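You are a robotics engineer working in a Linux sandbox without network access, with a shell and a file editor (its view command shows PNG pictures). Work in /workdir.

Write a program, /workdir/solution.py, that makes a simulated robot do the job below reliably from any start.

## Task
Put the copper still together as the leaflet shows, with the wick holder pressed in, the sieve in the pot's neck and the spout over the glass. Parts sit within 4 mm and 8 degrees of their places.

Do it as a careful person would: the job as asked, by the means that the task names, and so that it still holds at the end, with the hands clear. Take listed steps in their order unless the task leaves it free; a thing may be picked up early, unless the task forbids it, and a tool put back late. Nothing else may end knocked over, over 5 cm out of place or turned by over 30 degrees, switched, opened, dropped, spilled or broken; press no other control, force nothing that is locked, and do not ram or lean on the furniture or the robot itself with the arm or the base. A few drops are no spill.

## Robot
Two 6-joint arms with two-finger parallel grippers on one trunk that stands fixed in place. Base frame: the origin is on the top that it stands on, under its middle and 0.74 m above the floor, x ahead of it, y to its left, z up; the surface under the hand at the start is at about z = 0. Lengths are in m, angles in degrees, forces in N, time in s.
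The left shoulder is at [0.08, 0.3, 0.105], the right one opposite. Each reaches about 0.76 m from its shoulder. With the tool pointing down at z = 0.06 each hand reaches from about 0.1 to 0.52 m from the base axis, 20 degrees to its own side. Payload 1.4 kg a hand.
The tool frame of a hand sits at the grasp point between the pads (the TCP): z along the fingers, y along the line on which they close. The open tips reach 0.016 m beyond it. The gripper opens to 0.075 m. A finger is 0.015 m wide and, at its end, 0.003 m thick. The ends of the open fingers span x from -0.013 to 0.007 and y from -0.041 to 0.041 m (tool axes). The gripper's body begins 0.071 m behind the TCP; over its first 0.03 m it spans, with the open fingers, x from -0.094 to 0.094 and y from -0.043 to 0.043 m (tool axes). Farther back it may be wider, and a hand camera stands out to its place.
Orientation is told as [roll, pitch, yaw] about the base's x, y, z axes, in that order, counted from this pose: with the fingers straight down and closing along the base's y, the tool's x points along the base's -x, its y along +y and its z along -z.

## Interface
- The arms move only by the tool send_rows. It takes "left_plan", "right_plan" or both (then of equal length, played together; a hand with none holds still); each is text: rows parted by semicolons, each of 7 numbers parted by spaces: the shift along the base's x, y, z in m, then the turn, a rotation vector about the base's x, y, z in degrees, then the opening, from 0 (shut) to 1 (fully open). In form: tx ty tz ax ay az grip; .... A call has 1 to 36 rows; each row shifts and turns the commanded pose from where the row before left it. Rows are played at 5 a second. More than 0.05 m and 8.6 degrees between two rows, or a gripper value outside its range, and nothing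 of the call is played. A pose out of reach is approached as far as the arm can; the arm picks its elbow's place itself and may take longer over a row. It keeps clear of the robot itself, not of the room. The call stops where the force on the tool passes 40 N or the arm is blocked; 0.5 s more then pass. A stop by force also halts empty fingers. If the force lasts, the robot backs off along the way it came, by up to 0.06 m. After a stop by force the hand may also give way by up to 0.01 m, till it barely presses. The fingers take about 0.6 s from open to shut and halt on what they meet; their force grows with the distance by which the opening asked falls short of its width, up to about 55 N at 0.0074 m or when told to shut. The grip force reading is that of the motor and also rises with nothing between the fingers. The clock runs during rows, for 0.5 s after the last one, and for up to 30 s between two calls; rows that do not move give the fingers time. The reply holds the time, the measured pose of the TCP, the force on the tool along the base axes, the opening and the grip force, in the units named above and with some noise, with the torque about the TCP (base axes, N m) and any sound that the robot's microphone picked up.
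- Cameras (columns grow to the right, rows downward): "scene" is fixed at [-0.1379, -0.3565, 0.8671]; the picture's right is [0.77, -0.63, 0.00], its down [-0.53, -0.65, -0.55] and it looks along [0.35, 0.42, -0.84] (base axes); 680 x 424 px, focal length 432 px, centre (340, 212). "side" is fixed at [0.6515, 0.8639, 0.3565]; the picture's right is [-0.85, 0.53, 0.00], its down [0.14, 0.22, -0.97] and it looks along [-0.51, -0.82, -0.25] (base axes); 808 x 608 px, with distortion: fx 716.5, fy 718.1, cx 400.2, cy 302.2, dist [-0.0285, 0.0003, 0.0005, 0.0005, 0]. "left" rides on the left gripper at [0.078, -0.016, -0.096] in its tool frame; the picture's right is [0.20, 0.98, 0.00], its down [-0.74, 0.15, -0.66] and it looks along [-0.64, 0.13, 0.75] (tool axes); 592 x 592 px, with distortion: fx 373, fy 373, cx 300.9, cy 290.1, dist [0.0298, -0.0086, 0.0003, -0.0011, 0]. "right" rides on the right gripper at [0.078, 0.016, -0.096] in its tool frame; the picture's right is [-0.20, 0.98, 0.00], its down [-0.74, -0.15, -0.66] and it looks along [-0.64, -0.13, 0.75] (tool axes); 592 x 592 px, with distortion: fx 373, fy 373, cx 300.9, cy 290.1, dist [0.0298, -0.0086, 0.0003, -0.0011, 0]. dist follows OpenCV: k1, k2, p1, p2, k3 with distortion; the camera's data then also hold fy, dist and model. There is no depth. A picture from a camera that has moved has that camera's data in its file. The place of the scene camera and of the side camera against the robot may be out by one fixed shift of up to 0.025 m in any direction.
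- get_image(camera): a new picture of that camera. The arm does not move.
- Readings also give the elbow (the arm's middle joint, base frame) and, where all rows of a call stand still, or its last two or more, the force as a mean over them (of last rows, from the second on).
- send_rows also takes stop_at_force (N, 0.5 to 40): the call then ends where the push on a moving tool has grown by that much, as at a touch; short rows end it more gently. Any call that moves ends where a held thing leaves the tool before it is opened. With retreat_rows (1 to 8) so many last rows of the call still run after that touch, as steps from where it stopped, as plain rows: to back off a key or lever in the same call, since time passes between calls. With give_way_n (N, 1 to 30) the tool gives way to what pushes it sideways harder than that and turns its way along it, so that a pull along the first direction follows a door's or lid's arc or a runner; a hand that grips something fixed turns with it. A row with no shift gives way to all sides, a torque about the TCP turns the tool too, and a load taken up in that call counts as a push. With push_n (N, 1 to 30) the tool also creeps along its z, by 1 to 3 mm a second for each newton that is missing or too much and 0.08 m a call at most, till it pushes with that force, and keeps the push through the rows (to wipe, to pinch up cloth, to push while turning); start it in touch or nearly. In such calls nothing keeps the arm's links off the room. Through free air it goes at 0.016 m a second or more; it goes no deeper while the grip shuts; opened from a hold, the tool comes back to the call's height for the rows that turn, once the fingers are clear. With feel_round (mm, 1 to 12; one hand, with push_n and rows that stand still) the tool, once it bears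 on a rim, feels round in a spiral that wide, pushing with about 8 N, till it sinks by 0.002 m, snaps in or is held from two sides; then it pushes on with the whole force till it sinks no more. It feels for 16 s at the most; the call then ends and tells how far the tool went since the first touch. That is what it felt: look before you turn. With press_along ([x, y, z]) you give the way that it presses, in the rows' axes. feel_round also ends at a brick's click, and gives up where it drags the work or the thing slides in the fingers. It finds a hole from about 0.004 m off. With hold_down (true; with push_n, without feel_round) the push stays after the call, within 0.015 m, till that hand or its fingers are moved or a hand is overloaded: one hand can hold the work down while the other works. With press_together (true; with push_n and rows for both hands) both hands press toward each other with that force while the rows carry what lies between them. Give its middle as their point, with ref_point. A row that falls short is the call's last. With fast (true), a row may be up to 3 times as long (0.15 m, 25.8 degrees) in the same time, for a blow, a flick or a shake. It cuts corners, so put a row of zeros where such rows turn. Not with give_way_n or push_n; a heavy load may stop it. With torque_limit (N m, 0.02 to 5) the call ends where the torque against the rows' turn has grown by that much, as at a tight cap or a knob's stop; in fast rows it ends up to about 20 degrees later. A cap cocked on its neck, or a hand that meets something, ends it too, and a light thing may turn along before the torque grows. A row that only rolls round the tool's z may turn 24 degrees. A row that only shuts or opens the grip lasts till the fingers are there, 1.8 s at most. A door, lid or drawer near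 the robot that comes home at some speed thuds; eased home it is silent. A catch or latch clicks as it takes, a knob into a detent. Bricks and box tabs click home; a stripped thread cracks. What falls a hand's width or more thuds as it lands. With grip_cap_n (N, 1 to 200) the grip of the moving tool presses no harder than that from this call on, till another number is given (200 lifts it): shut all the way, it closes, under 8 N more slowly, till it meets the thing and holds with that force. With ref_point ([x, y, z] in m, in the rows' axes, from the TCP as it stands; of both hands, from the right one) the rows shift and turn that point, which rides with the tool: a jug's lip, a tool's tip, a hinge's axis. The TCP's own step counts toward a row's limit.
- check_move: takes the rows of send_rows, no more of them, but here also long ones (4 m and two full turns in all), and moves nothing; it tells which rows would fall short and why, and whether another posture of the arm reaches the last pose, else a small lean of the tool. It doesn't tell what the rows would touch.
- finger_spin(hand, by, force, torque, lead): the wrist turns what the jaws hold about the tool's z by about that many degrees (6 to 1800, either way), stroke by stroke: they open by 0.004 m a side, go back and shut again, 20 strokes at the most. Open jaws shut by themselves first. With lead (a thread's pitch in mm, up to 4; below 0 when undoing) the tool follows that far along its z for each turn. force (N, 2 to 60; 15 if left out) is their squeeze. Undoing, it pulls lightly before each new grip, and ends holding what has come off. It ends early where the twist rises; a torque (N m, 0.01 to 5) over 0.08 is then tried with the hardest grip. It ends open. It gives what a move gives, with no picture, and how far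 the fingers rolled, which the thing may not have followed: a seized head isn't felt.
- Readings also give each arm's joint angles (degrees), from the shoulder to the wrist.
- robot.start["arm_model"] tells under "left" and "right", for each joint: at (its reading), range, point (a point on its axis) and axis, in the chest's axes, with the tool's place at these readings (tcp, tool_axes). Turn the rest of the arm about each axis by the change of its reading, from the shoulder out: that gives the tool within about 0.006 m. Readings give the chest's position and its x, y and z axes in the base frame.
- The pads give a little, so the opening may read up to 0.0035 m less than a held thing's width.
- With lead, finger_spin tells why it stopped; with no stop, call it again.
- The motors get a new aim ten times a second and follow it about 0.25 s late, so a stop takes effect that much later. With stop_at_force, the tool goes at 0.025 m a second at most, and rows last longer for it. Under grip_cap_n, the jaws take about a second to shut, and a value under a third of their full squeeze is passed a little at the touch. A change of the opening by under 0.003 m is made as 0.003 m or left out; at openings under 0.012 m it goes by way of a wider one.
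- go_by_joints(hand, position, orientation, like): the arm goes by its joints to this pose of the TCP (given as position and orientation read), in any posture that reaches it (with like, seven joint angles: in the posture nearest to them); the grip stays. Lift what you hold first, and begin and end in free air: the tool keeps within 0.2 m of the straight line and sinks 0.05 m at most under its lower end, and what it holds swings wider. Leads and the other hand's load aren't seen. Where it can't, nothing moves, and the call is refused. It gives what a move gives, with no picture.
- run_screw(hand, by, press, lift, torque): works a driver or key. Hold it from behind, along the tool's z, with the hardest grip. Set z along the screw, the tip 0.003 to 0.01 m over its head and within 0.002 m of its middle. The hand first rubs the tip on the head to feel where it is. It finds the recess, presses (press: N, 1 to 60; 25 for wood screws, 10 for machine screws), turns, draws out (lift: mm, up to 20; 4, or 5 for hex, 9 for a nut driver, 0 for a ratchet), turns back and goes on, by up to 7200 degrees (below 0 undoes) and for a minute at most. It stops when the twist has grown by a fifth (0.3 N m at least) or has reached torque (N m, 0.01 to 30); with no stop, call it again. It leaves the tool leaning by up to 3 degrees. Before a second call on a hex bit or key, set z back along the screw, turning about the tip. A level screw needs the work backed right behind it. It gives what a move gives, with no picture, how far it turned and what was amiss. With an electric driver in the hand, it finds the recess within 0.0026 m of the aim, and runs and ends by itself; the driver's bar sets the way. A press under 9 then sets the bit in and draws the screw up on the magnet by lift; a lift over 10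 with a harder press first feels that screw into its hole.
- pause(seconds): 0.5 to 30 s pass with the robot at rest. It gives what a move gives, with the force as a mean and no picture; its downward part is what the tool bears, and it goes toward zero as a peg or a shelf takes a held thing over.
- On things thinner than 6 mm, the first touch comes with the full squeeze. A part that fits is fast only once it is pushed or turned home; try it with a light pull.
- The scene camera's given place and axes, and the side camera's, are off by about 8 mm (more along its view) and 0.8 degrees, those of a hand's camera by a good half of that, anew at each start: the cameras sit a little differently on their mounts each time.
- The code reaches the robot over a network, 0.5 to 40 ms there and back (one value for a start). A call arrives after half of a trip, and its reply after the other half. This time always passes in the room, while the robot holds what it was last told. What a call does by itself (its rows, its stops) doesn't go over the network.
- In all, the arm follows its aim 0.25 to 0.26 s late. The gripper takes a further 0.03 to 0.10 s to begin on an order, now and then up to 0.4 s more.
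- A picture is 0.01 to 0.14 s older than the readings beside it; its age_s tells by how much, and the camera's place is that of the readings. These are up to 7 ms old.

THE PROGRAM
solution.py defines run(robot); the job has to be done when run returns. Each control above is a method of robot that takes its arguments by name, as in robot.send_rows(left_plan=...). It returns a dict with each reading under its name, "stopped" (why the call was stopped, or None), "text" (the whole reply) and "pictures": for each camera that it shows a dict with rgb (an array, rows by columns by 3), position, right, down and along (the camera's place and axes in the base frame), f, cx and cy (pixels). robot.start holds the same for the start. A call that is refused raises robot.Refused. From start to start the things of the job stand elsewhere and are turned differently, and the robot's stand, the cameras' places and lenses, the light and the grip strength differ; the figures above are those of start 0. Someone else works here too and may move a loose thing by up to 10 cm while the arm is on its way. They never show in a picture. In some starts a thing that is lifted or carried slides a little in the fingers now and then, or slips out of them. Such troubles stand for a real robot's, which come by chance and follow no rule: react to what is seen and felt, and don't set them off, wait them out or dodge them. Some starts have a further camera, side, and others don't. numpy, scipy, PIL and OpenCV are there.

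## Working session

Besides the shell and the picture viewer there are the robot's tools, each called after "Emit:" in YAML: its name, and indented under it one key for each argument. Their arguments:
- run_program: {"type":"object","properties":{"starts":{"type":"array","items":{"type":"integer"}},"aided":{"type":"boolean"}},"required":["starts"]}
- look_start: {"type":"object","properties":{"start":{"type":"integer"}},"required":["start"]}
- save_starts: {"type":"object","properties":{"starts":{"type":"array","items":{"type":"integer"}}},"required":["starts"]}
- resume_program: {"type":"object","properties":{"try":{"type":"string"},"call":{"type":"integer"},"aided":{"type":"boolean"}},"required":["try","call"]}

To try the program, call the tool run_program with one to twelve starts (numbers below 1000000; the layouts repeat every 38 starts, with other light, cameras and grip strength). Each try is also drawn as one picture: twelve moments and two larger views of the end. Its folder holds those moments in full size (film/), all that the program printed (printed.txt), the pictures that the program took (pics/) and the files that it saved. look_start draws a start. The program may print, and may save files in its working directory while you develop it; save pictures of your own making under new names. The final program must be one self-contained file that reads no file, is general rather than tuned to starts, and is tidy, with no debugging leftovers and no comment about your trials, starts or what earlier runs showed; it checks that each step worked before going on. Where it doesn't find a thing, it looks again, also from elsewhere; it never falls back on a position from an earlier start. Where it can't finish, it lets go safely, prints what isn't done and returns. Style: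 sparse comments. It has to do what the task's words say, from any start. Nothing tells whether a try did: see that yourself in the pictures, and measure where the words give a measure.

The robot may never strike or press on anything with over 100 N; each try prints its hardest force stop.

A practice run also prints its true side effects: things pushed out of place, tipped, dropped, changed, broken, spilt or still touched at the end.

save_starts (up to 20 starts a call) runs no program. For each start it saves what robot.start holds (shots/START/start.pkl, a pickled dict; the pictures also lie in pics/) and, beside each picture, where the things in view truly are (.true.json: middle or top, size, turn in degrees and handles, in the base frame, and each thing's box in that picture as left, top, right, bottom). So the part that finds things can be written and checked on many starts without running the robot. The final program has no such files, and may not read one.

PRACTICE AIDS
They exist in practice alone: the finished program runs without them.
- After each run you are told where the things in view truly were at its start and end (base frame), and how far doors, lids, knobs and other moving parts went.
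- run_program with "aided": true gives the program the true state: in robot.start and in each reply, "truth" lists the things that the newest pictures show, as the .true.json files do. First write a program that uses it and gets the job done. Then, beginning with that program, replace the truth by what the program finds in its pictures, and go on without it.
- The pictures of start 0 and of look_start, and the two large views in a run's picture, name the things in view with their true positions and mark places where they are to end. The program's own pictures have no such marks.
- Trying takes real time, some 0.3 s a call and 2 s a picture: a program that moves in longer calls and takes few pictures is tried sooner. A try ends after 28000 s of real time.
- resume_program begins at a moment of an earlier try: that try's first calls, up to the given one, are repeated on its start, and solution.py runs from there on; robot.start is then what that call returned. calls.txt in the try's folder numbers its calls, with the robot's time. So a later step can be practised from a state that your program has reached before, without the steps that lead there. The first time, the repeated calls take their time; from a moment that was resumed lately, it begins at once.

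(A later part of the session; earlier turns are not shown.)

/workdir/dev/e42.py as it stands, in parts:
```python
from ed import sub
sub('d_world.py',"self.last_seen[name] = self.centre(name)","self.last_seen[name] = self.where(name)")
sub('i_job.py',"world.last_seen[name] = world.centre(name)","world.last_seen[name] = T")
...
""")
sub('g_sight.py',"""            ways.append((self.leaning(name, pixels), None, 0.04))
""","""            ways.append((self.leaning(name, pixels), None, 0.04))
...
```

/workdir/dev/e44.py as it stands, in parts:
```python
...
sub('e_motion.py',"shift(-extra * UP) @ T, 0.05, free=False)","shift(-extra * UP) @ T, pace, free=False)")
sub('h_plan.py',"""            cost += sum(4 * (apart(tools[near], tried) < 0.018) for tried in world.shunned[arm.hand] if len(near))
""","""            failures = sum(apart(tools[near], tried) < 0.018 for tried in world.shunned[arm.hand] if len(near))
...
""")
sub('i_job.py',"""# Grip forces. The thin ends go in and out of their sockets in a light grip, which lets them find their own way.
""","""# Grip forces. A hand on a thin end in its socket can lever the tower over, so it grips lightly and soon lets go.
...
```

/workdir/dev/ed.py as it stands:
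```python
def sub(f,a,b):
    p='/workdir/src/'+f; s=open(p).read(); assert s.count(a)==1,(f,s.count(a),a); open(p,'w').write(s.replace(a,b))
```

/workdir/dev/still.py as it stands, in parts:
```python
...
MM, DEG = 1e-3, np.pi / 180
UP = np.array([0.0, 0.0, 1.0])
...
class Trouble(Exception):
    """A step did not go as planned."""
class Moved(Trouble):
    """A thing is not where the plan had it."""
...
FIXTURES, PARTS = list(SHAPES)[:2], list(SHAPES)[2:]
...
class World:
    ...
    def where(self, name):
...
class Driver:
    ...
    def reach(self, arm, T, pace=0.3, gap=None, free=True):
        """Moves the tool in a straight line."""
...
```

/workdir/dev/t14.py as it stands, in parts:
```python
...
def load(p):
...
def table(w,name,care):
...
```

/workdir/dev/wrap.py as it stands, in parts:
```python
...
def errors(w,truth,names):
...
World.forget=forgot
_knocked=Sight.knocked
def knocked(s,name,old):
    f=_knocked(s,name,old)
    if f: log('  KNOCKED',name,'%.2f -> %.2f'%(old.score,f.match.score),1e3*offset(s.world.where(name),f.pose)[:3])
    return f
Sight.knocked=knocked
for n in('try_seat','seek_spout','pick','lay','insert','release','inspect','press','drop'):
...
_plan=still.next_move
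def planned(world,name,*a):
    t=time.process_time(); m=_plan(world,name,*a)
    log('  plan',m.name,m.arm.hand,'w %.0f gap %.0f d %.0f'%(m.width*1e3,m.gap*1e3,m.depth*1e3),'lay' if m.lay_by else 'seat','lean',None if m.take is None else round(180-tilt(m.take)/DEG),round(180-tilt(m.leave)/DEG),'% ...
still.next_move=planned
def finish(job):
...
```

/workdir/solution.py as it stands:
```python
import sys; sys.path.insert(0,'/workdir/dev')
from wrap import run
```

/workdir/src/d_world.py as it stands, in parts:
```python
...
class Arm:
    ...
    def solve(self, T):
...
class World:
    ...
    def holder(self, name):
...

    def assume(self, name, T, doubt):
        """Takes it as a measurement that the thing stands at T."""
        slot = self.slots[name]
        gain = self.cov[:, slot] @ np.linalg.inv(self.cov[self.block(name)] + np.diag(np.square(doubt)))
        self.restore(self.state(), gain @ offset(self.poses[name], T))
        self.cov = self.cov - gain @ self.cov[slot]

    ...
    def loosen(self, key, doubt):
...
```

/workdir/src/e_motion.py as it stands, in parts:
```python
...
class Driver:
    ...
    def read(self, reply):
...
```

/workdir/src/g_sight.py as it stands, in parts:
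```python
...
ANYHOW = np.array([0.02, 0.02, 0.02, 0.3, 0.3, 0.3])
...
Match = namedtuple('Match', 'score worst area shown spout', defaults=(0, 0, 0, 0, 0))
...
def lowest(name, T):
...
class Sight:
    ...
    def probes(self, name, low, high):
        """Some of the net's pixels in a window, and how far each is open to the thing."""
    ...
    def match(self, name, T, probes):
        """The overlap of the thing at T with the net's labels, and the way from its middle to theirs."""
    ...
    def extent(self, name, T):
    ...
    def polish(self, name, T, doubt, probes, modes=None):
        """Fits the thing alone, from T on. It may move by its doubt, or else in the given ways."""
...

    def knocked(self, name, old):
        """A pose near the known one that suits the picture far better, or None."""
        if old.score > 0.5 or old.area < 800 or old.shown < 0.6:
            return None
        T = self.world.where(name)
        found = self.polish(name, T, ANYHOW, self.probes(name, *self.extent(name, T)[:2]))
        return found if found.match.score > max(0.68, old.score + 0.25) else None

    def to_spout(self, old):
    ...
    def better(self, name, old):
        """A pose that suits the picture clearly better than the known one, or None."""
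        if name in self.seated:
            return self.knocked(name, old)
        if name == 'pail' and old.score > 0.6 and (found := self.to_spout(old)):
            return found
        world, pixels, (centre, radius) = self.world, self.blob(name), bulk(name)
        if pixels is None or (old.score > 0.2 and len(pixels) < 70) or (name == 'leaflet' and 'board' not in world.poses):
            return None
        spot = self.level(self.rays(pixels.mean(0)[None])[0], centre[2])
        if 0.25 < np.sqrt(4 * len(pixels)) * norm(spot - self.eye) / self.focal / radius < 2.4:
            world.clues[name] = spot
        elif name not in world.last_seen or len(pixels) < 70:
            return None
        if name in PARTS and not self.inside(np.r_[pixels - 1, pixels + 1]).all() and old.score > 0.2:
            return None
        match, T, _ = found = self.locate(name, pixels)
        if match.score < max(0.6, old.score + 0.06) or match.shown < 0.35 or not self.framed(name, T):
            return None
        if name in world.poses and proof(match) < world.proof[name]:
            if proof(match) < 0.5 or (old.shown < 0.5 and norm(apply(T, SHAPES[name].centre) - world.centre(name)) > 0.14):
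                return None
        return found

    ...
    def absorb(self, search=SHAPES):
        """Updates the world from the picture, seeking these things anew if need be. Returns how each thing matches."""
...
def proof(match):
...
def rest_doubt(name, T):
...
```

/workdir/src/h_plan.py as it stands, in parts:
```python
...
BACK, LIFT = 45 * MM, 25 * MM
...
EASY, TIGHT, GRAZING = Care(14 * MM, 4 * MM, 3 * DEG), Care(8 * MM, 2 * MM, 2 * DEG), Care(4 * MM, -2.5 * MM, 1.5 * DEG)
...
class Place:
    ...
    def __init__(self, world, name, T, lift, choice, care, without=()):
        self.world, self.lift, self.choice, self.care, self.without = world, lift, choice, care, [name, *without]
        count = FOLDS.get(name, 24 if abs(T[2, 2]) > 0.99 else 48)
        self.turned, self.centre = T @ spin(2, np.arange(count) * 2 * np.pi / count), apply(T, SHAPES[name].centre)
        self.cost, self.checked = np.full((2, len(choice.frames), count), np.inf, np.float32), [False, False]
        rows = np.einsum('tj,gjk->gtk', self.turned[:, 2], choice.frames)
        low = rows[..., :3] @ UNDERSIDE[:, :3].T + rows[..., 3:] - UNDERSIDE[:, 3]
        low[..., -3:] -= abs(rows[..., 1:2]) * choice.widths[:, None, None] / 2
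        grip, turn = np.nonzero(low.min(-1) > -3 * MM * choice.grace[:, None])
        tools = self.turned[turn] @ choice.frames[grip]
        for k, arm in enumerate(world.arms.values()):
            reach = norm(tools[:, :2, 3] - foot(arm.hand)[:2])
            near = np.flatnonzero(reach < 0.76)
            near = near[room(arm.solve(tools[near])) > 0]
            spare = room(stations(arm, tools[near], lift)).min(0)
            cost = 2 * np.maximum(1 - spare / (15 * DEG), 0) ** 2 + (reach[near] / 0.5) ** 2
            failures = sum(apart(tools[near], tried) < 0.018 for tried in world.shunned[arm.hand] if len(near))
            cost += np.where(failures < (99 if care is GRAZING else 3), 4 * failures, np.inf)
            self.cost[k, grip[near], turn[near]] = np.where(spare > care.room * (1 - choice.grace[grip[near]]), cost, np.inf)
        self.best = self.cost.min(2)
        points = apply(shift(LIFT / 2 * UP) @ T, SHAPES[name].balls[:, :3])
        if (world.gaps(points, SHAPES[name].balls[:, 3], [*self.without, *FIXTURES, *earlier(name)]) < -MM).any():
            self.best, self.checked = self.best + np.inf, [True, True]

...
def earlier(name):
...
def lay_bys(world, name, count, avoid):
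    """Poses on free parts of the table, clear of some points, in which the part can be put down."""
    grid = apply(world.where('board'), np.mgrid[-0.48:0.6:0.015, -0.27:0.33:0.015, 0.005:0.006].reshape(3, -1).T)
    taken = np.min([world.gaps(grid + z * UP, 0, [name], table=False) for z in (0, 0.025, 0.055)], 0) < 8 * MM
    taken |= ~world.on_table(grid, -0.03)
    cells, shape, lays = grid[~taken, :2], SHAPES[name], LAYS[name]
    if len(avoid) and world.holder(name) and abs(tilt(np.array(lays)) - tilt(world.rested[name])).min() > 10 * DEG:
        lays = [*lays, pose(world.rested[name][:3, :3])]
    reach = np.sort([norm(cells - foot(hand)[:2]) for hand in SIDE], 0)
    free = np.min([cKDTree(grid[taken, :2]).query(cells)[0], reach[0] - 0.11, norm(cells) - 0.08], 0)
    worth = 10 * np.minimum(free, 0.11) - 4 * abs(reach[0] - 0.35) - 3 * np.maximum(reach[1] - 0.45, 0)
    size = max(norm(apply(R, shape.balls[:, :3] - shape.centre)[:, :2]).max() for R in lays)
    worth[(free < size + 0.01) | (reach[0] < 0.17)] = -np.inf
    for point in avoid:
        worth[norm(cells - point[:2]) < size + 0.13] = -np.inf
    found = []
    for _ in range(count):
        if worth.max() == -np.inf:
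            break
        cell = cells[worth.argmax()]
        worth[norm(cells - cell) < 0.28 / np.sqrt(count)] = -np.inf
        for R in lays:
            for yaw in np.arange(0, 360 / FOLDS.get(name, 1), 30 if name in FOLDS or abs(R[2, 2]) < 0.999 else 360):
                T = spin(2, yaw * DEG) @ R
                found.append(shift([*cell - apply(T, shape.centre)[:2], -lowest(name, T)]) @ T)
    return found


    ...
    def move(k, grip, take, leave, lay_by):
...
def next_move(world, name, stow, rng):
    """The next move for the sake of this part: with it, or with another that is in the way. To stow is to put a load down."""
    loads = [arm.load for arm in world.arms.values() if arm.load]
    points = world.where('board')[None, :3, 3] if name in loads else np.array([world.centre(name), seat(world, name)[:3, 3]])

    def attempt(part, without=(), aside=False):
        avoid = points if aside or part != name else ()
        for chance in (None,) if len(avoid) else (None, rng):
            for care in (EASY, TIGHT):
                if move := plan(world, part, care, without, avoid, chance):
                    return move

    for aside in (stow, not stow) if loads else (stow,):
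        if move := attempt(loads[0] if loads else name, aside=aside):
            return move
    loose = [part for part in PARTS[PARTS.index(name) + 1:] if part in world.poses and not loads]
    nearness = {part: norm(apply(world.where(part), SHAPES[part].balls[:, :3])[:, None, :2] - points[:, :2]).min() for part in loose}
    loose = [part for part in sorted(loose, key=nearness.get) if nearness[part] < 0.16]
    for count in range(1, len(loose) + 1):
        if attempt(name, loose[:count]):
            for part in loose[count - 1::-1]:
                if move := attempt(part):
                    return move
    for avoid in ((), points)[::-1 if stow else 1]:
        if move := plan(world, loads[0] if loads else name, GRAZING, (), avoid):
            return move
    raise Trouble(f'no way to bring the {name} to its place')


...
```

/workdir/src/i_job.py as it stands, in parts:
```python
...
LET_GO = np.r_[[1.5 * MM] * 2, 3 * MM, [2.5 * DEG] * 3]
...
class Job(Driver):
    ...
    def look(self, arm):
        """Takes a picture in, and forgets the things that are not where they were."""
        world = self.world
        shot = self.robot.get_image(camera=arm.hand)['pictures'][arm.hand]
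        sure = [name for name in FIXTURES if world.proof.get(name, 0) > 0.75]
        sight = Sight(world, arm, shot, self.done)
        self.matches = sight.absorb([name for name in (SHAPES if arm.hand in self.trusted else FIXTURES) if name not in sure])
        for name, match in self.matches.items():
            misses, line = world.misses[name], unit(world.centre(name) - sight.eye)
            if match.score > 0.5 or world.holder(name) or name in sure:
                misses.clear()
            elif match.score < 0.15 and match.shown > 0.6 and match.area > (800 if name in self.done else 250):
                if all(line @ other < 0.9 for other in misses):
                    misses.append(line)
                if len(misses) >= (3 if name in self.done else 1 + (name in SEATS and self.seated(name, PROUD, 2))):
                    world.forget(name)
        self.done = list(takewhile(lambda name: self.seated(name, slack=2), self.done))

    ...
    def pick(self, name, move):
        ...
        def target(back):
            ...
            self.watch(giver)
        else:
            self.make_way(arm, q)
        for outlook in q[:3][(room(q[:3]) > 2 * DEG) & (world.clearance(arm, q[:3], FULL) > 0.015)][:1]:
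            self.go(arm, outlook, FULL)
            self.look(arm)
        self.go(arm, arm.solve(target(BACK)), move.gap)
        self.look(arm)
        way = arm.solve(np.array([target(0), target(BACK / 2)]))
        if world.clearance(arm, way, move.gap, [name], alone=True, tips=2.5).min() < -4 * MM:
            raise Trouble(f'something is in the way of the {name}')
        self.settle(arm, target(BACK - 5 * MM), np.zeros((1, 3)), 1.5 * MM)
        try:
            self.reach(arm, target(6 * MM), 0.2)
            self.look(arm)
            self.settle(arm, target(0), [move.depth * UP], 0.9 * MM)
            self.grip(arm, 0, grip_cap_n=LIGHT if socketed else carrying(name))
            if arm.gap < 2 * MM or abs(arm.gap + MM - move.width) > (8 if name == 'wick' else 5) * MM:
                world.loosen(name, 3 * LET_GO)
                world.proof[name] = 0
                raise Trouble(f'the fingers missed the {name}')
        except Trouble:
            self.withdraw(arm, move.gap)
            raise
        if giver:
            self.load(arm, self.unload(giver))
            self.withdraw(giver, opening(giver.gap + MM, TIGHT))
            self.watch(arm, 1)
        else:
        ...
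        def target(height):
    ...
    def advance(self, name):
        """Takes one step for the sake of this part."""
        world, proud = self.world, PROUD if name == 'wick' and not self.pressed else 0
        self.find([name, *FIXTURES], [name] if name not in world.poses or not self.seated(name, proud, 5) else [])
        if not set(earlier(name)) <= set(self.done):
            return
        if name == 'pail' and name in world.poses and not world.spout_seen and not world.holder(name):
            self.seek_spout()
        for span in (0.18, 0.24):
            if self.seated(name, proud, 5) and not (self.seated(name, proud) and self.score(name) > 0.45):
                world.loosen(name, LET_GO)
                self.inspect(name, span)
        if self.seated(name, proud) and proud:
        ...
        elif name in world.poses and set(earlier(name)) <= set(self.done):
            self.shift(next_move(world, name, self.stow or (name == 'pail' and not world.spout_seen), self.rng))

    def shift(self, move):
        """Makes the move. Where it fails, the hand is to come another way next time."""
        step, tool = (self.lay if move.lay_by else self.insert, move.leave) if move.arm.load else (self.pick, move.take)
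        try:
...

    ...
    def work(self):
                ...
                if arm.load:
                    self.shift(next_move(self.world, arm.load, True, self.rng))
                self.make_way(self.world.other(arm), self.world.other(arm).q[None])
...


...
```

```bash
cd /workdir; cp data/w640.pkl data/w.pkl; sed -n '/^18[3-9] \|^19[0-2] /p' runs/048_start268/trace.txt | cut -c1-200; grep -n "pot" runs/048_start262/log.txt | cut -c1-220 | sed -n 1,90p
```

```text
183 l 11 cmd [ 68.6 204.1 255.4 -17.1 -12.3  39.6] at [290.1 139.  388.2] [  0.1 -60.7 -35.1] F [ 0.2 -0.8  0.4] gap 62.1
184 r 14 cmd [-207.2  171.9 -216.9    4.8    6.6   27.7] at [ 135.8 -128.2  164.2] [  6.1 -51.5  23.1] F [ 1.  -0.7  1.5] gap 74.9
186 r 7 cmd [ 51.8  27.4 -51.6  -2.7  -0.8   0.1] at [187.3 -99.9 115. ] [  2.5 -51.4  25.5] F [-0.1  0.3  1.4] gap 62.1
188 r 3 cmd [1.8 2.7 1.  1.7 0.4 0.9] at [188.7 -98.  113.6] [  4.4 -51.8  24.6] F [-0.2  0.6  0.9] gap 62.1
189 r 2 cmd [ 1.9  3.7  4.1  0.1 -0.1 -0. ] at [189.8 -97.8 112.4] [  3.8 -51.5  25.1] F [-0.5  0.7 -0.4] gap 62.1
190 r 6 cmd [ 22.7   8.7 -27.4  -1.    0.    0. ] at [217.1 -81.4  99.6] [  5.1 -53.2  23.7] F [-0.4 -0.5  2.7] gap 62.1
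192 r 4 cmd [ 2.3  0.7 -6.4 -0.5  0.4  0.2] at [220.5 -78.8  97. ] [  4.6 -53.5  24.4] F [-0.7  0.6  3.5] gap 62.1
5:  pic 5 c12 l 0.9s pot:0.94/12588 colu:0.83/1815 dome:0.88/3400 glas:0.71/1328 | pot[ 2.9 -7.3 -0. ]/0.0(0.0) colu[ -2.3 -10.6  -0.6]/0.0(0.0) dome[-3.4 -8.2 -0. ]/0.0(0.0) glas[ -8.  -10.4  -0. ]/0.0(0.0)
70:  pic 41 c124 l 0.5s boar:0.74/9143 pot:0.39/117 triv:0.91/23079 | triv[-4.5 -5.1 -0.1]/0.0(0.0)
81:ADVANCE pot call 146 t 230 cpu 37
82:  plan pot left w 48 gap 62 d 6 seat lean 30 30 0.1s
83:  pick pot 
84:  pic 47 c148 l 0.3s pot:0.97/21472 | triv[-5.8 -7.  -0.2]/0.1(0.0) pot[-3.  -5.3 -0. ]/0.0(0.0)
85:  pic 48 c150 l 0.3s pot:0.97/39429 | triv[-5.8 -7.  -0.2]/0.1(0.0) pot[-3.  -5.4 -0. ]/0.0(0.0)
86:  pic 49 c153 l 0.2s pot:0.96/56948 | triv[-5.8 -7.  -0.2]/0.1(0.0) pot[-3.  -5.5 -0. ]/0.0(0.0)
87:  pic 50 c157 l 0.2s pot:0.96/61998 | triv[-5.8 -7.  -0.2]/0.1(0.0) pot[-2.4 -5.1  0.8]/2.4(2.0)
88:ADVANCE pot call 157 t 245 cpu 39
89:  plan pot left w 48 gap 62 d 0 seat lean None 30 0.0s
90:  insert pot 
93:  FORGET pot
94:!! the pot has slipped out of the hand
95:ADVANCE pot call 158 t 247 cpu 39
96:  try_seat pot
97:  inspect pot
98:  pic 51 c160 l 0.4s siev:0.30/324 triv:0.19/2406 pot:0.00/34847 | triv[-5.8 -7.  -0.2]/0.1(0.0) pot[-106.8 -231.9   82. ]/0.0(118.0)
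99:  FORGET pot
101:  pic 53 c164 l 1.0s triv:0.68/3444 pipe:0.36/320 pot:0.73/30247 | triv[-5.8 -7.  -0.2]/0.1(0.0) pot[ -5.9 -11.8   4.7]/87.1(118.0)
102:  plan pot right w 48 gap 62 d 6 seat lean 50 38 0.1s
103:  pick pot 
104:  pic 54 c167 r 0.7s triv:0.00/0 pot:0.67/13747 | triv[-5.8 -7.  -0.2]/0.1(0.0) pot[-7.1 20.9  8.4]/80.3(118.0)
105:!! the pot lies elsewhere
106:ADVANCE pot call 167 t 266 cpu 42
107:  plan pot left w 48 gap 62 d 6 seat lean 50 30 0.1s
108:  pick pot 
109:  pic 55 c170 l 0.3s triv:0.00/0 pot:0.68/27290 | triv[-5.8 -7.  -0.2]/0.1(0.0) pot[-7.3 21.4  7.9]/81.1(118.0)
110:  pic 56 c172 l 0.3s triv:0.00/0 pot:0.64/40198 | triv[-5.8 -7.  -0.2]/0.1(0.0) pot[-7.2 21.1  7.7]/81.7(118.0)
111:  pic 57 c175 l 0.3s boar:0.12/119 triv:0.00/0 pot:0.60/57847 | triv[-5.8 -7.  -0.2]/0.1(0.0) pot[-7.2 20.9  7.6]/81.8(118.0)
112:!! the fingers missed the pot
113:ADVANCE pot call 182 t 289 cpu 43
114:  pic 58 c184 l 1.3s triv:0.68/1562 pot:0.71/26517 | triv[-5.7 -7.  -0.2]/0.1(0.0) pot[-4.4 -7.7 -1.7]/119.3(118.0)
115:  plan pot right w 48 gap 62 d 10 seat lean 52 68 0.1s
116:  pick pot 
117:  pic 59 c187 r 0.6s triv:0.00/0 pot:0.69/11741 | triv[-5.7 -7.  -0.2]/0.1(0.0) pot[-4.8 -6.3 -0.1]/119.2(118.0)
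118:  pic 60 c189 r 0.4s pot:0.56/8708 | triv[-5.8 -7.  -0.2]/0.1(0.0) pot[-5.1 -6.2 -0.1]/119.2(118.0)
119:  pic 61 c192 r 0.3s pot:0.00/99 | triv[-5.8 -7.  -0.2]/0.1(0.0) pot[-5.1 -6.2 -0.1]/119.2(118.0)
120:  pic 62 c199 r 0.4s pot:0.19/6710 | triv[-5.8 -7.  -0.2]/0.1(0.0) pot[ -3.1 -11.7   1.8]/117.0(115.0)
121:  pic 63 c200 r 0.4s pot:0.21/7614 | triv[-5.8 -7.  -0.2]/0.1(0.0) pot[ -3.2 -11.7   1.3]/116.9(115.0)
123:  pic 64 c204 r 0.5s pot:0.30/8650 | triv[-5.7 -7.  -0.2]/0.1(0.0) pot[-22.2 -10.6  -0.7]/118.1(118.0)
124:!! the pot is not held well
125:ADVANCE pot call 204 t 323 cpu 47
126:  plan pot right w 48 gap 62 d 10 seat lean 51 68 0.1s
127:  pick pot 
128:  pic 65 c206 r 0.7s triv:0.00/0 pot:0.69/11643 | triv[-5.7 -7.  -0.2]/0.1(0.0) pot[ 2.9 17.6  8.4]/80.6(118.0)
129:!! the pot lies elsewhere
130:ADVANCE pot call 206 t 325 cpu 48
131:  plan pot left w 48 gap 62 d 6 seat lean 57 45 0.1s
132:  pick pot 
133:  pic 66 c209 l 0.2s pot:0.69/23389 | triv[-5.7 -7.  -0.2]/0.1(0.0) pot[ 3.1 20.1  8.8]/79.4(118.0)
134:  pic 67 c211 l 0.3s pot:0.71/41750 | triv[-5.7 -7.  -0.2]/0.1(0.0) pot[ 3.2 19.5  8.7]/79.5(118.0)
135:  pic 68 c214 l 0.3s pot:0.65/63786 | triv[-5.7 -7.  -0.2]/0.1(0.0) pot[ 3.2 19.1  8.5]/79.5(118.0)
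136:!! the fingers missed the pot
137:ADVANCE pot call 218 t 345 cpu 49
138:  pic 69 c220 l 1.1s triv:0.44/747 pot:0.74/26487 | triv[-5.7 -7.  -0.2]/0.1(0.0) pot[-7.2 -7.  -0.9]/118.8(118.0)
139:  plan pot right w 48 gap 62 d 6 seat lean 46 75 0.1s
140:  pick pot 
141:  pic 70 c223 r 0.7s triv:0.00/0 pot:0.60/14142 | triv[-5.7 -7.  -0.2]/0.1(0.0) pot[-3.4 -6.4 -0.9]/118.2(118.0)
142:!! the pot lies elsewhere
143:ADVANCE pot call 223 t 359 cpu 51
144:  plan pot right w 48 gap 62 d 6 seat lean 44 75 0.1s
145:  pick pot 
146:  pic 71 c225 r 0.6s triv:0.00/0 pot:0.66/17100 | triv[-5.7 -7.  -0.2]/0.1(0.0) pot[-3.4 -6.4 -0.9]/118.1(118.0)
147:  pic 72 c227 r 0.6s pot:0.63/21893 | triv[-5.7 -7.  -0.2]/0.1(0.0) pot[-4.1 -7.  -0.5]/118.3(118.0)
148:  pic 73 c231 r 0.4s pot:0.50/27395 | triv[-5.7 -7.  -0.2]/0.1(0.0) pot[-4.2 -7.2 -0.4]/118.5(118.0)
149:  pic 74 c235 r 0.3s pot:0.56/28803 | triv[-5.7 -7.  -0.2]/0.1(0.0) pot[-4.9 -9.4  2.3]/114.9(111.0)
150:ADVANCE pot call 235 t 374 cpu 53
151:  plan pot right w 48 gap 62 d 0 seat lean None 74 0.0s
152:  insert pot 
153:  pic 75 c238 r 0.6s triv:0.39/258 pot:0.76/27211 | triv[-5.7 -7.  -0.2]/0.1(0.0) pot[-5.1 -5.3 -1.6]/2.3(3.0)
154:  pic 76 c240 r 0.6s triv:0.24/652 pot:0.75/27365 | triv[-5.7 -7.  -0.2]/0.1(0.0) pot[-4.9 -6.5 -1.3]/1.7(2.0)
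155:  pic 77 c249 r 0.4s dome:0.45/413 triv:0.03/271 pot:0.76/27277 | triv[-5.7 -7.  -0.2]/0.1(0.0) pot[-4.8 -5.9 -1.8]/0.3(0.0)
157:  pic 78 c253 r 0.6s dome:0.25/150 triv:0.55/1362 pot:0.91/23843 | triv[-5.8 -7.  -0.2]/0.1(0.0) pot[-5.  -5.8 -1.2]/0.6(0.0)
158:ADVANCE pot call 253 t 400 cpu 56
162:  pic 79 c255 r 0.3s siev:0.89/3389 pot:0.00/0 | pot[-5.1 -5.7 -0.1]/0.1(0.0) siev[-6.6 -6.2 -0.7]/0.0(0.0)
163:  pic 80 c257 r 0.3s siev:0.92/4138 triv:0.42/223 pot:0.00/0 | pot[-5.2 -5.7 -0.1]/0.1(0.0) siev[-6.6 -6.1 -0.7]/0.0(0.0)
164:  pic 81 c260 r 0.3s siev:0.92/5128 pot:0.00/0 | pot[-5.1 -5.7 -0.1]/0.1(0.0) siev[-6.5 -6.  -0.7]/0.0(0.0)
165:  pic 82 c266 r 0.3s siev:0.85/3939 pot:0.00/0 | pot[-5.2 -5.8 -0.1]/0.1(0.0) siev[-6.4 -6.2 -0.1]/0.4(1.0)
169:  pic 83 c269 r 0.5s boar:0.43/6009 siev:0.59/3733 pot:0.53/9713 | pot[-5.1 -5.9 -0.1]/0.1(0.0) siev[-5.6 -6.  -0.2]/0.6(1.0)
170:  pic 84 c271 r 0.5s boar:0.49/4774 siev:0.69/3939 pot:0.56/12985 | pot[-5.2 -5.9 -0.1]/0.1(0.0) siev[-6.2 -5.3 -0.2]/1.0(1.0)
171:  pic 85 c276 r 0.5s boar:0.46/5020 siev:0.61/4147 pot:0.62/13484 | pot[-5.2 -5.9 -0.1]/0.1(0.0) siev[-5.8 -5.5  0.2]/0.3(1.0)
173:  pic 86 c280 r 0.7s siev:0.49/4052 pot:0.57/14111 | pot[-5.1 -6.  -0.1]/0.1(0.0) siev[-5.3 -6.6 -0.1]/0.6(0.0)
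178:  pic 87 c282 r 0.4s colu:0.93/8921 pot:0.94/18073 | pot[-5.3 -5.9 -0.2]/0.1(0.0) colu[-4.  -6.4 -0.6]/0.1(0.0)
179:  pic 88 c284 r 0.4s colu:0.92/14732 pot:0.00/0 | pot[-5.3 -5.9 -0.2]/0.1(0.0) colu[-4.  -6.5 -0.5]/0.1(0.0)
180:  pic 89 c287 r 0.3s colu:0.92/21807 pot:0.00/0 | pot[-5.3 -5.9 -0.2]/0.1(0.0) colu[-4.  -6.6 -0.5]/0.1(0.0)
181:  pic 90 c292 r 0.4s colu:0.92/23378 pot:0.00/0 | pot[-5.3 -5.9 -0.2]/0.1(0.0) colu[-4.8 -7.6  0.9]/0.5(1.0)
185:  pic 91 c294 r 0.4s colu:0.93/22522 pot:0.93/30029 | pot[-5.3 -5.9 -0.2]/0.1(0.0) colu[-5.2 -6.4  0.2]/0.7(1.0)
186:  pic 92 c296 r 0.4s colu:0.91/22984 siev:0.45/1074 pot:0.93/34366 | pot[-5.2 -5.9 -0.2]/0.1(0.0) colu[-5.4 -6.2  0.1]/0.1(0.0)
187:  pic 93 c299 r 0.4s colu:0.89/21840 triv:0.26/161 pot:0.95/38796 | pot[-5.2 -5.9 -0.2]/0.1(0.0) colu[-5.7 -6.2 -0.1]/0.3(0.0)
```

```bash
cd /workdir/dev; cp still.py still_old.py; cat > e45.py <<'E'
from ed import sub
sub('g_sight.py','''    def knocked(self, name, old):
        """A pose near the known one that suits the picture far better, or None."""
        if old.score > 0.5 or old.area < 800 or old.shown < 0.6:
            return None
        T = self.world.where(name)
        found = self.polish(name, T, ANYHOW, self.probes(name, *self.extent(name, T)[:2]))
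        return found if found.match.score > max(0.68, old.score + 0.25) else None
''','''    def pushed(self, name, old, doubt):
        """A pose near the known one that suits the picture far better, or None."""
        if old.score > 0.65 or old.area < 800 or old.shown < 0.45:
            return None
        T = self.world.where(name)
        found = self.polish(name, T, doubt, self.probes(name, *self.extent(name, T)[:2]))
        return found if found.match.score > max(0.68, old.score + 0.25) else None
''')
sub('g_sight.py','''            return self.knocked(name, old)
''','''            return self.pushed(name, old, ANYHOW) if old.score < 0.5 and old.shown > 0.6 else None
''')
sub('g_sight.py','''.all() and old.score > 0.2:
            return None
''','''.all() and old.score > 0.2:
            return self.pushed(name, old, rest_doubt(name, world.where(name)))
''')
sub('h_plan.py','''[*self.without, *FIXTURES, *earlier(name)]) < -MM).any():''','''[*self.without, *FIXTURES, *earlier(name)], table=False) < -MM).any():''')
sub('h_plan.py','''    worth[(free < size + 0.01) | (reach[0] < 0.17)] = -np.inf
''','''    worth[(free < size + 0.01) | (reach[0] < 0.17) | (cells[:, 0] < 0.03)] = -np.inf
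''') if 0 else None
E
python3 e45.py; sed -i 's/_knocked=Sight.knocked/_knocked=Sight.pushed/; s/def knocked(s,name,old):/def knocked(s,name,old,d):/; s/f=_knocked(s,name,old)/f=_knocked(s,name,old,d)/; s/^Sight.knocked=knocked/Sight.pushed=knocked/' wrap.py; cd ..; python3 build.py; cd dev; python3 rv.py 048_start268 62,63,64 redo; cat t3.py; cat t14.py
```

```text
62 {'board': np.float64(0.23), 'leaflet': np.float64(0.91), 'column': np.float64(0.84), 'glass': np.float64(0.69), 'coil': np.float64(0.81), 'pipe': np.float64(0.43), 'trivet': 0, 'burner': 0, 'pot': np.float64(0.85), 'pail': np.float64(0.45)}
63 {'board': np.float64(0.08), 'leaflet': np.float64(0.78), 'column': 0, 'glass': np.float64(0.62), 'coil': np.float64(0.84), 'pipe': np.float64(0.29), 'trivet': 0, 'sieve': 0, 'pot': np.float64(0.51), 'pail': 0}
64 {'board': np.float64(0.9), 'leaflet': np.float64(0.89), 'column': np.float64(0.0), 'glass': np.float64(0.0), 'coil': np.float64(0.69), 'pipe': np.float64(0.83), 'trivet': np.float64(0.57), 'burner': np.float64(0.0), 'pot': np.float64(0.84), 'thermometer': np.float64(0.0), 'pail': 0, 'wick': np.float64(0.0)}
"""t3.py RUN first:last:step : redo looks with the old and the new code"""
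import rv,glob,sys,pickle,wrap,still_old,still,io
from truth import *
class U(pickle.Unpickler):
    def find_class(s,m,n): return getattr(still_old,n) if m=='still' else super().find_class(m,n)
d=glob.glob('/workdir/runs/*'+sys.argv[1])[-1]; F=rv.files(d); R=[]
for k in range(*map(int,sys.argv[2].split(':'))):
    l=pickle.load(open(d+'/looks/%03d.pkl'%k,'rb')); l['shot']['rgb']=cv2.imread(F[k-1])[:,:,::-1].copy(); res=[]
    for mod,w in((still_old,U(io.BytesIO(l['before'])).load()),(still,pickle.loads(l['before']))):
        m=mod.Sight(w,w.arms[l['hand']],l['shot'],l['done']).absorb([n for n in PARTS if n not in l['done']]); res.append((m,w))
    (a,wa),(b,wb)=res
    for n in b:
        if n in a and b[n].area>400 and b[n].shown>.5:
            R.append((a[n].score,b[n].score,1e3*norm(wa.centre(n)-wb.centre(n))))
            if abs(R[-1][0]-R[-1][1])>.1 or R[-1][2]>1: print(k,n,'%.2f %.2f %.1fmm'%R[-1],end='; ')
print('\nmean',np.mean(R,0).tolist(),len(R))
from wrap import *
import wrap
def load(p):
    job=pickle.load(open(p,'rb')); return job,job.world
def table(w,name,care):
    ch=grips(name); st=Place(w,name,unrolled(name,w.where(name)),LIFT,ch,care); pre=np.isfinite(st.best).sum(1); st.checked_best()
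    se=Place(w,name,seat(w,name),headroom(name)+.015,ch,care); pre2=np.isfinite(se.best).sum(1); se.checked_best()
    print(care.play,'start',pre,np.isfinite(st.best).sum(1),st.best.min(1),'seat',pre2,np.isfinite(se.best).sum(1),se.best.min(1))
if __name__=='__main__':
  for p,name in(('../runs/048_start264/snaps/0080_wick.pkl','wick'),('../runs/048_start268/snaps/0203_pot.pkl','pot'),('../runs/048_start268/snaps/0182_pot.pkl','pot')):
    job,w=load(p); print(p,w.centre(name)*1e3,tilt(w.where(name))/DEG,w.where('board')[:3,3],{h:len(v) for h,v in w.shunned.items()})
    for care in(EASY,TIGHT,GRAZING): table(w,name,care)
```

```bash
cd /workdir/dev; cat > e46.py <<'E'
from ed import sub
sub('d_world.py','''    def assume(self, name, T, doubt):''','''    def mistrust(self, name):
        self.loosen(name, np.repeat([6 * MM, 7 * DEG], 3))
        self.proof[name] = 0

    def assume(self, name, T, doubt):''')
sub('i_job.py','''                world.loosen(name, 3 * LET_GO)
                world.proof[name] = 0
''','''                world.mistrust(name)
''')
sub('i_job.py','''        for name, match in self.matches.items():
            misses, line''','''        for name, match in self.matches.items():
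            if name in PARTS and not world.holder(name) and (sunk := -lowest(name, world.poses[name])) > 1.5 * MM:
                world.assume(name, shift(sunk * UP) @ world.poses[name], [1, 1, 1.5 * MM, 1, 1, 1])
            misses, line''')
sub('i_job.py','''        way = arm.solve(np.array([target(0), target(BACK / 2)]))
''','''        way, match = arm.solve(np.array([target(0), target(BACK / 2)])), self.matches.get(name, Match())
        if match.shown > 0.45 and match.score < 0.58 * world.proof[name]:
            world.mistrust(name)
            raise Moved(f'the {name} does not look as expected')
''')
sub('i_job.py','''            self.shift(next_move(world, name, self.stow or (name == 'pail' and not world.spout_seen), self.rng))
''','''            self.shift(name, self.stow or (name == 'pail' and not world.spout_seen))
''')
sub('i_job.py','''    def shift(self, move):
        """Makes the move. Where it fails, the hand is to come another way next time."""
''','''    def shift(self, name, stow):
        """Makes the next move for the sake of this part. Where it fails, the hand is to come another way next time."""
        if not (move := next_move(self.world, name, stow, self.rng)):
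            self.world.mistrust(name)
            raise Trouble(f'no way to bring the {name} to its place')
''')
sub('i_job.py','''self.shift(next_move(self.world, arm.load, True, self.rng))''','''self.shift(arm.load, True)''')
sub('h_plan.py','''    raise Trouble(f'no way to bring the {name} to its place')
''','''    return None
''')
sub('h_plan.py','''"""The next move for the sake of this part: with it, or with another that is in the way. To stow is to put a load down."""''','''"""The next move with this part or with another that is in its way, or None. To stow is to put a load down."""''')
E
python3 e46.py; python3 - <<'E'
s=open('wrap.py').read()
s=s.replace("m=_plan(world,name,*a)\n","m=_plan(world,name,*a)\n    if m is None: return m\n")
open('wrap.py','w').write(s)
E
cd ..; python3 build.py; cd dev; python3 t14.py; cat dry.py | head -60
```

```text
../runs/048_start264/snaps/0080_wick.pkl [   1.8 -139.5    4.8] 90.60971772553377 [ 0.3  0.1 -0. ] {'left': 0, 'right': 0}
0.014 start [0 0] [0 0] [inf inf] seat [93 97] [53 53] [0.4 0.8]
0.008 start [0 0] [0 0] [inf inf] seat [94 97] [54 54] [0.7 1.2]
0.004 start [0 0] [0 0] [inf inf] seat [95 97] [55 55] [1.1 1.7]
../runs/048_start268/snaps/0203_pot.pkl [ 235.2 -102.5   33.2] 5.910594050465287 [ 0.2  0.3 -0. ] {'left': 0, 'right': 1}
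0.014 start [36 40] [29 34] [0.8 0.3] seat [ 0 22] [ 0 19] [inf 1.3]
0.008 start [36 40] [31 34] [0.8 0.3] seat [ 0 22] [ 0 19] [inf 1.3]
0.004 start [36 40] [32 37] [0.8 0.3] seat [ 0 22] [ 0 21] [inf 1.3]
../runs/048_start268/snaps/0182_pot.pkl [224.8 -85.7  44.2] 0.33430293789470417 [ 0.2  0.3 -0. ] {'left': 0, 'right': 0}
0.014 start [41 43] [35 37] [0.7 0.3] seat [ 0 22] [ 0 19] [inf 1.3]
0.008 start [43 43] [37 37] [0.7 0.3] seat [ 0 22] [ 0 19] [inf 1.3]
0.004 start [43 43] [37 37] [0.7 0.3] seat [ 0 22] [ 0 21] [inf 1.3]
"""dry run of the job on a fake robot that sees nothing wrong"""
from slips import *
import collections,tfall,sys
os.chdir('../tmp'); open('log.txt','w')
job=pickle.load(open('../runs/026_start204/end.pkl','rb')); job.__class__=Slippy; job.todrop=sys.argv[1:]; w=job.world; w.rested={}; w.spout_seen=True
fresh=Job(Fake())
for a,b in((job,fresh),(w,fresh.world)):
    for k,v in b.__dict__.items(): a.__dict__.setdefault(k,v)
class F(Fake):
    n=0; pics=0; width={}
    def send_rows(s,**kw):
        r=super().send_rows(**kw)
        for h in SIDE:
            if s.g[h]==0: r[h+'_finger_gap']=s.width[h]-MM
        return r
r=F(); r.T=dict(job.aim); job.robot=r; job.reply=r.reply(); rng=np.random.default_rng(1)
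def look(s,arm,*a,**k):
    for n in PARTS:
        if n not in w.poses:
            w.poses[n]=w.last_seen[n]; w.put(n,tfall.fallen(w,n,tfall.FELL[n][0],rng),LYING,1); w.spout_seen=True
        w.proof[n]=1
    s.matches={n:Match(1) for n in SHAPES}; return s.matches
Logged.look=look
Logged.press=lambda s,n:setattr(s,'pressed',True)
pick=Logged.pick
def p(s,n,m): r.width[m.arm.hand]=m.width; return pick(s,n,m)
Logged.pick=p
job.work(); print(r.calls,'%.0f'%r.t,'%.1f'%time.process_time(),job.done)
```

```bash
cd /workdir; grep -n "" runs/048_start264/log.txt | sed -n 34,62p | cut -c1-250; sed -n '/^7[0-9] /p' runs/048_start264/trace.txt | cut -c1-200
```

```text
34:  pic 23 c57 r 0.5s burn:0.00/0 wick:0.69/1338 | burn[-7.9 -3.3 -0. ]/0.0(0.0) wick[-10.8  -6.2  -0.4]/88.3(90.0)
35:  pic 24 c59 r 0.6s leaf:0.47/4895 burn:0.00/0 wick:0.71/2823 | burn[-7.9 -3.3 -0. ]/0.0(0.0) wick[-10.6  -6.1  -0.3]/88.4(90.0)
36:  pic 25 c63 r 0.6s leaf:0.26/2071 burn:0.00/0 wick:0.67/4015 | burn[-7.9 -3.3 -0. ]/0.0(0.0) wick[-10.5  -6.1  -0.3]/88.6(90.0)
37:  pic 26 c72 r 0.5s leaf:0.15/6000 burn:0.00/0 wick:0.67/3963 | burn[-7.9 -3.3 -0. ]/0.0(0.0) wick[-8.6 -6.4 -0.2]/88.6(89.0)
38:ADVANCE wick call 72 t 129 cpu 23
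39:  plan wick right w 28 gap 42 d 0 lay lean None 23 7.0s
40:  lay wick 
41:  pic 27 c75 r 0.6s burn:0.00/0 wick:0.70/3916 | burn[-7.9 -3.3 -0. ]/0.0(0.0) wick[-8.   0.  -1.1]/90.6(92.0)
42:  release right 
43:  pic 28 c80 r 0.7s burn:0.28/158 triv:0.15/258 wick:0.75/2556 | burn[-7.8 -3.2 -0. ]/0.0(0.0) wick[-5.2  4.5 -6.2]/90.6(90.0)
44:ADVANCE wick call 80 t 155 cpu 33
45:!! no way to bring the wick to its place
46:ADVANCE wick call 80 t 155 cpu 33
47:!! no way to bring the wick to its place
48:ADVANCE wick call 80 t 155 cpu 33
49:!! no way to bring the wick to its place
50:ADVANCE wick call 80 t 155 cpu 33
51:!! no way to bring the wick to its place
52:ADVANCE wick call 80 t 155 cpu 33
53:!! no way to bring the wick to its place
54:ADVANCE wick call 80 t 155 cpu 34
55:!! no way to bring the wick to its place
56:ADVANCE wick call 80 t 155 cpu 34
57:!! no way to bring the wick to its place
58:ADVANCE wick call 80 t 155 cpu 34
59:!! no way to bring the wick to its place
60:ADVANCE wick call 80 t 155 cpu 34
61:!! no way to bring the wick to its place
62:ADVANCE wick call 80 t 155 cpu 34
70 r 3 cmd [0. 0. 0. 0. 0. 0.] at [ 513.1 -259.1   24. ] [  1.1 -38.8  68.6] F [1.  0.4 0.5] gap 26.9
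71 r 6 cmd [ 1.1 -0.1 29.  -0.  -0.2  0. ] at [ 514.3 -260.    47.1] [  1.4 -38.7  68.4] F [ 0.7  0.1 -1.2] gap 26.9
73 r 36 cmd [-470.6  176.2   77.7  -12.5    9.9   -0.6] at [ 44.9 -79.3 138. ] [  4.3 -23.7  67.2] F [0.6 1.  0.4] gap 26.9
74 r 10 cmd [-51.9 -48.9 -84.6   0.3   0.1  -9.9] at [  -6.6 -133.8   53.2] [  3.6 -23.1  57.5] F [-0.2  1.2 -0.2] gap 26.9
76 r 4 cmd [ -1.8   0.8 -19.9   0.5   0.3  -0. ] at [  -9.5 -133.    34.7] [  4.1 -23.3  57.4] F [ 0.1 -0.6  0. ] gap 26.9
77 r 5 cmd [ 2.9  0.7 -5.7 -0.  -0.2 -0.3] at [  -6.8 -134.1   28.3] [  3.9 -23.4  57.2] F [-1.4  0.6  0.3] gap 26.9
78 r 3 cmd [0. 0. 0. 0. 0. 0.] at [  -6.6 -134.3   28. ] [  4.  -23.5  57.3] F [-1.2  0.6  0.8] gap 41.8
79 r 6 cmd [-10.7 -16.8  48.7   0.5   0.6   0.3] at [ -16.9 -149.    72.2] [  4.5 -23.6  57.3] F [ 1.   0.5 -1.6] gap 41.8
```

```bash
cd /workdir/dev; cat > e47.py <<'E'
from ed import sub
sub('i_job.py','''> 1.5 * MM:
                world.assume(name, shift(sunk * UP) @ world.poses[name], [1, 1, 1.5 * MM, 1, 1, 1])''','''> 2 * MM:
                world.assume(name, shift(sunk * UP) @ world.poses[name], [1, 1, 0.7 * MM, 1, 1, 1])''')
E
python3 e47.py; cd ..; python3 build.py; cd dev; cat > t15.py <<'E'
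import rv,glob,sys,pickle
from t14 import *
for run,k,name in(('048_start264',28,'wick'),('048_start268',64,'pot'),('048_start268',62,'pot')):
    l,w,s=rv.load('../runs/'+run,k,'before')
    m=s.absorb(); print(name,m[name].score,errors(w,l['truth'],[name,'burner','trivet']),lowest(name,w.poses[name])*1e3)
    sunk=-lowest(name,w.poses[name])
    if sunk>2*MM: w.assume(name, shift(sunk * UP) @ w.poses[name], [1, 1, 0.7 * MM, 1, 1, 1])
    print(errors(w,l['truth'],[name]),lowest(name,w.poses[name])*1e3); table(w,name,EASY)
E
python3 t15.py; python3 dry.py; python3 dry.py pot wick
```

```text
wick 0.7968856646321345 burn[-7.8 -3.2 -0. ]/0.0(0.0) triv[-5.7 -2.  -0.1]/0.0(0.0) wick[-5.2  4.5 -6.2]/90.8(90.0) -6.315395545281262
wick[-7.6  1.9 -1.5]/92.1(90.0) -1.756119685118825
0.014 start [ 65 146] [12 46] [1.6 1. ] seat [93 97] [53 53] [0.4 0.8]
pot 0.8356144267837465 burn[ 1.2 -1.3  0. ]/0.0(0.0) triv[ 1.4 -1.  -0.1]/0.1(0.0) pot[ 0.2  2.6 -8.9]/2.3(0.0) -10.149612083277523
pot[-0.6 -0.9  0.6]/1.8(0.0) -0.40020641845461574
0.014 start [37 43] [31 37] [0.8 0.3] seat [ 0 22] [ 0 19] [inf 1.3]
pot 0.8463109043912476 burn[ 1.2 -1.4  0. ]/0.0(0.0) triv[ 1.4 -1.  -0.1]/0.1(0.0) pot[-0.2 -0.9 -0.1]/0.2(0.0) -0.18247035285343327
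pot[-0.2 -0.9 -0.1]/0.2(0.0) -0.18247035285343327
0.014 start [39 40] [34 37] [0.7 0.2] seat [ 0 22] [ 0 19] [inf 1.3]
214 307 21.6 ['burner', 'wick', 'trivet', 'pot', 'sieve', 'column', 'dome', 'glass', 'pail', 'coil', 'pipe', 'thermometer']
202 291 21.7 ['burner', 'wick', 'trivet', 'pot', 'sieve', 'column', 'dome', 'glass', 'pail', 'coil', 'pipe', 'thermometer']
```

```bash
cd /workdir; printf "import sys; sys.path.insert(0,'/workdir/dev')\nfrom wrap import run\n" > solution.py; cp dev/still.py tmp/still_049.py; nproc; free -g | head -2; df -h /workdir | tail -1
```

```text
2
               total        used        free      shared  buff/cache   available
Mem:               3           0           3           0           0           3
/dev/vda        252G   18G   64G  22% /
```

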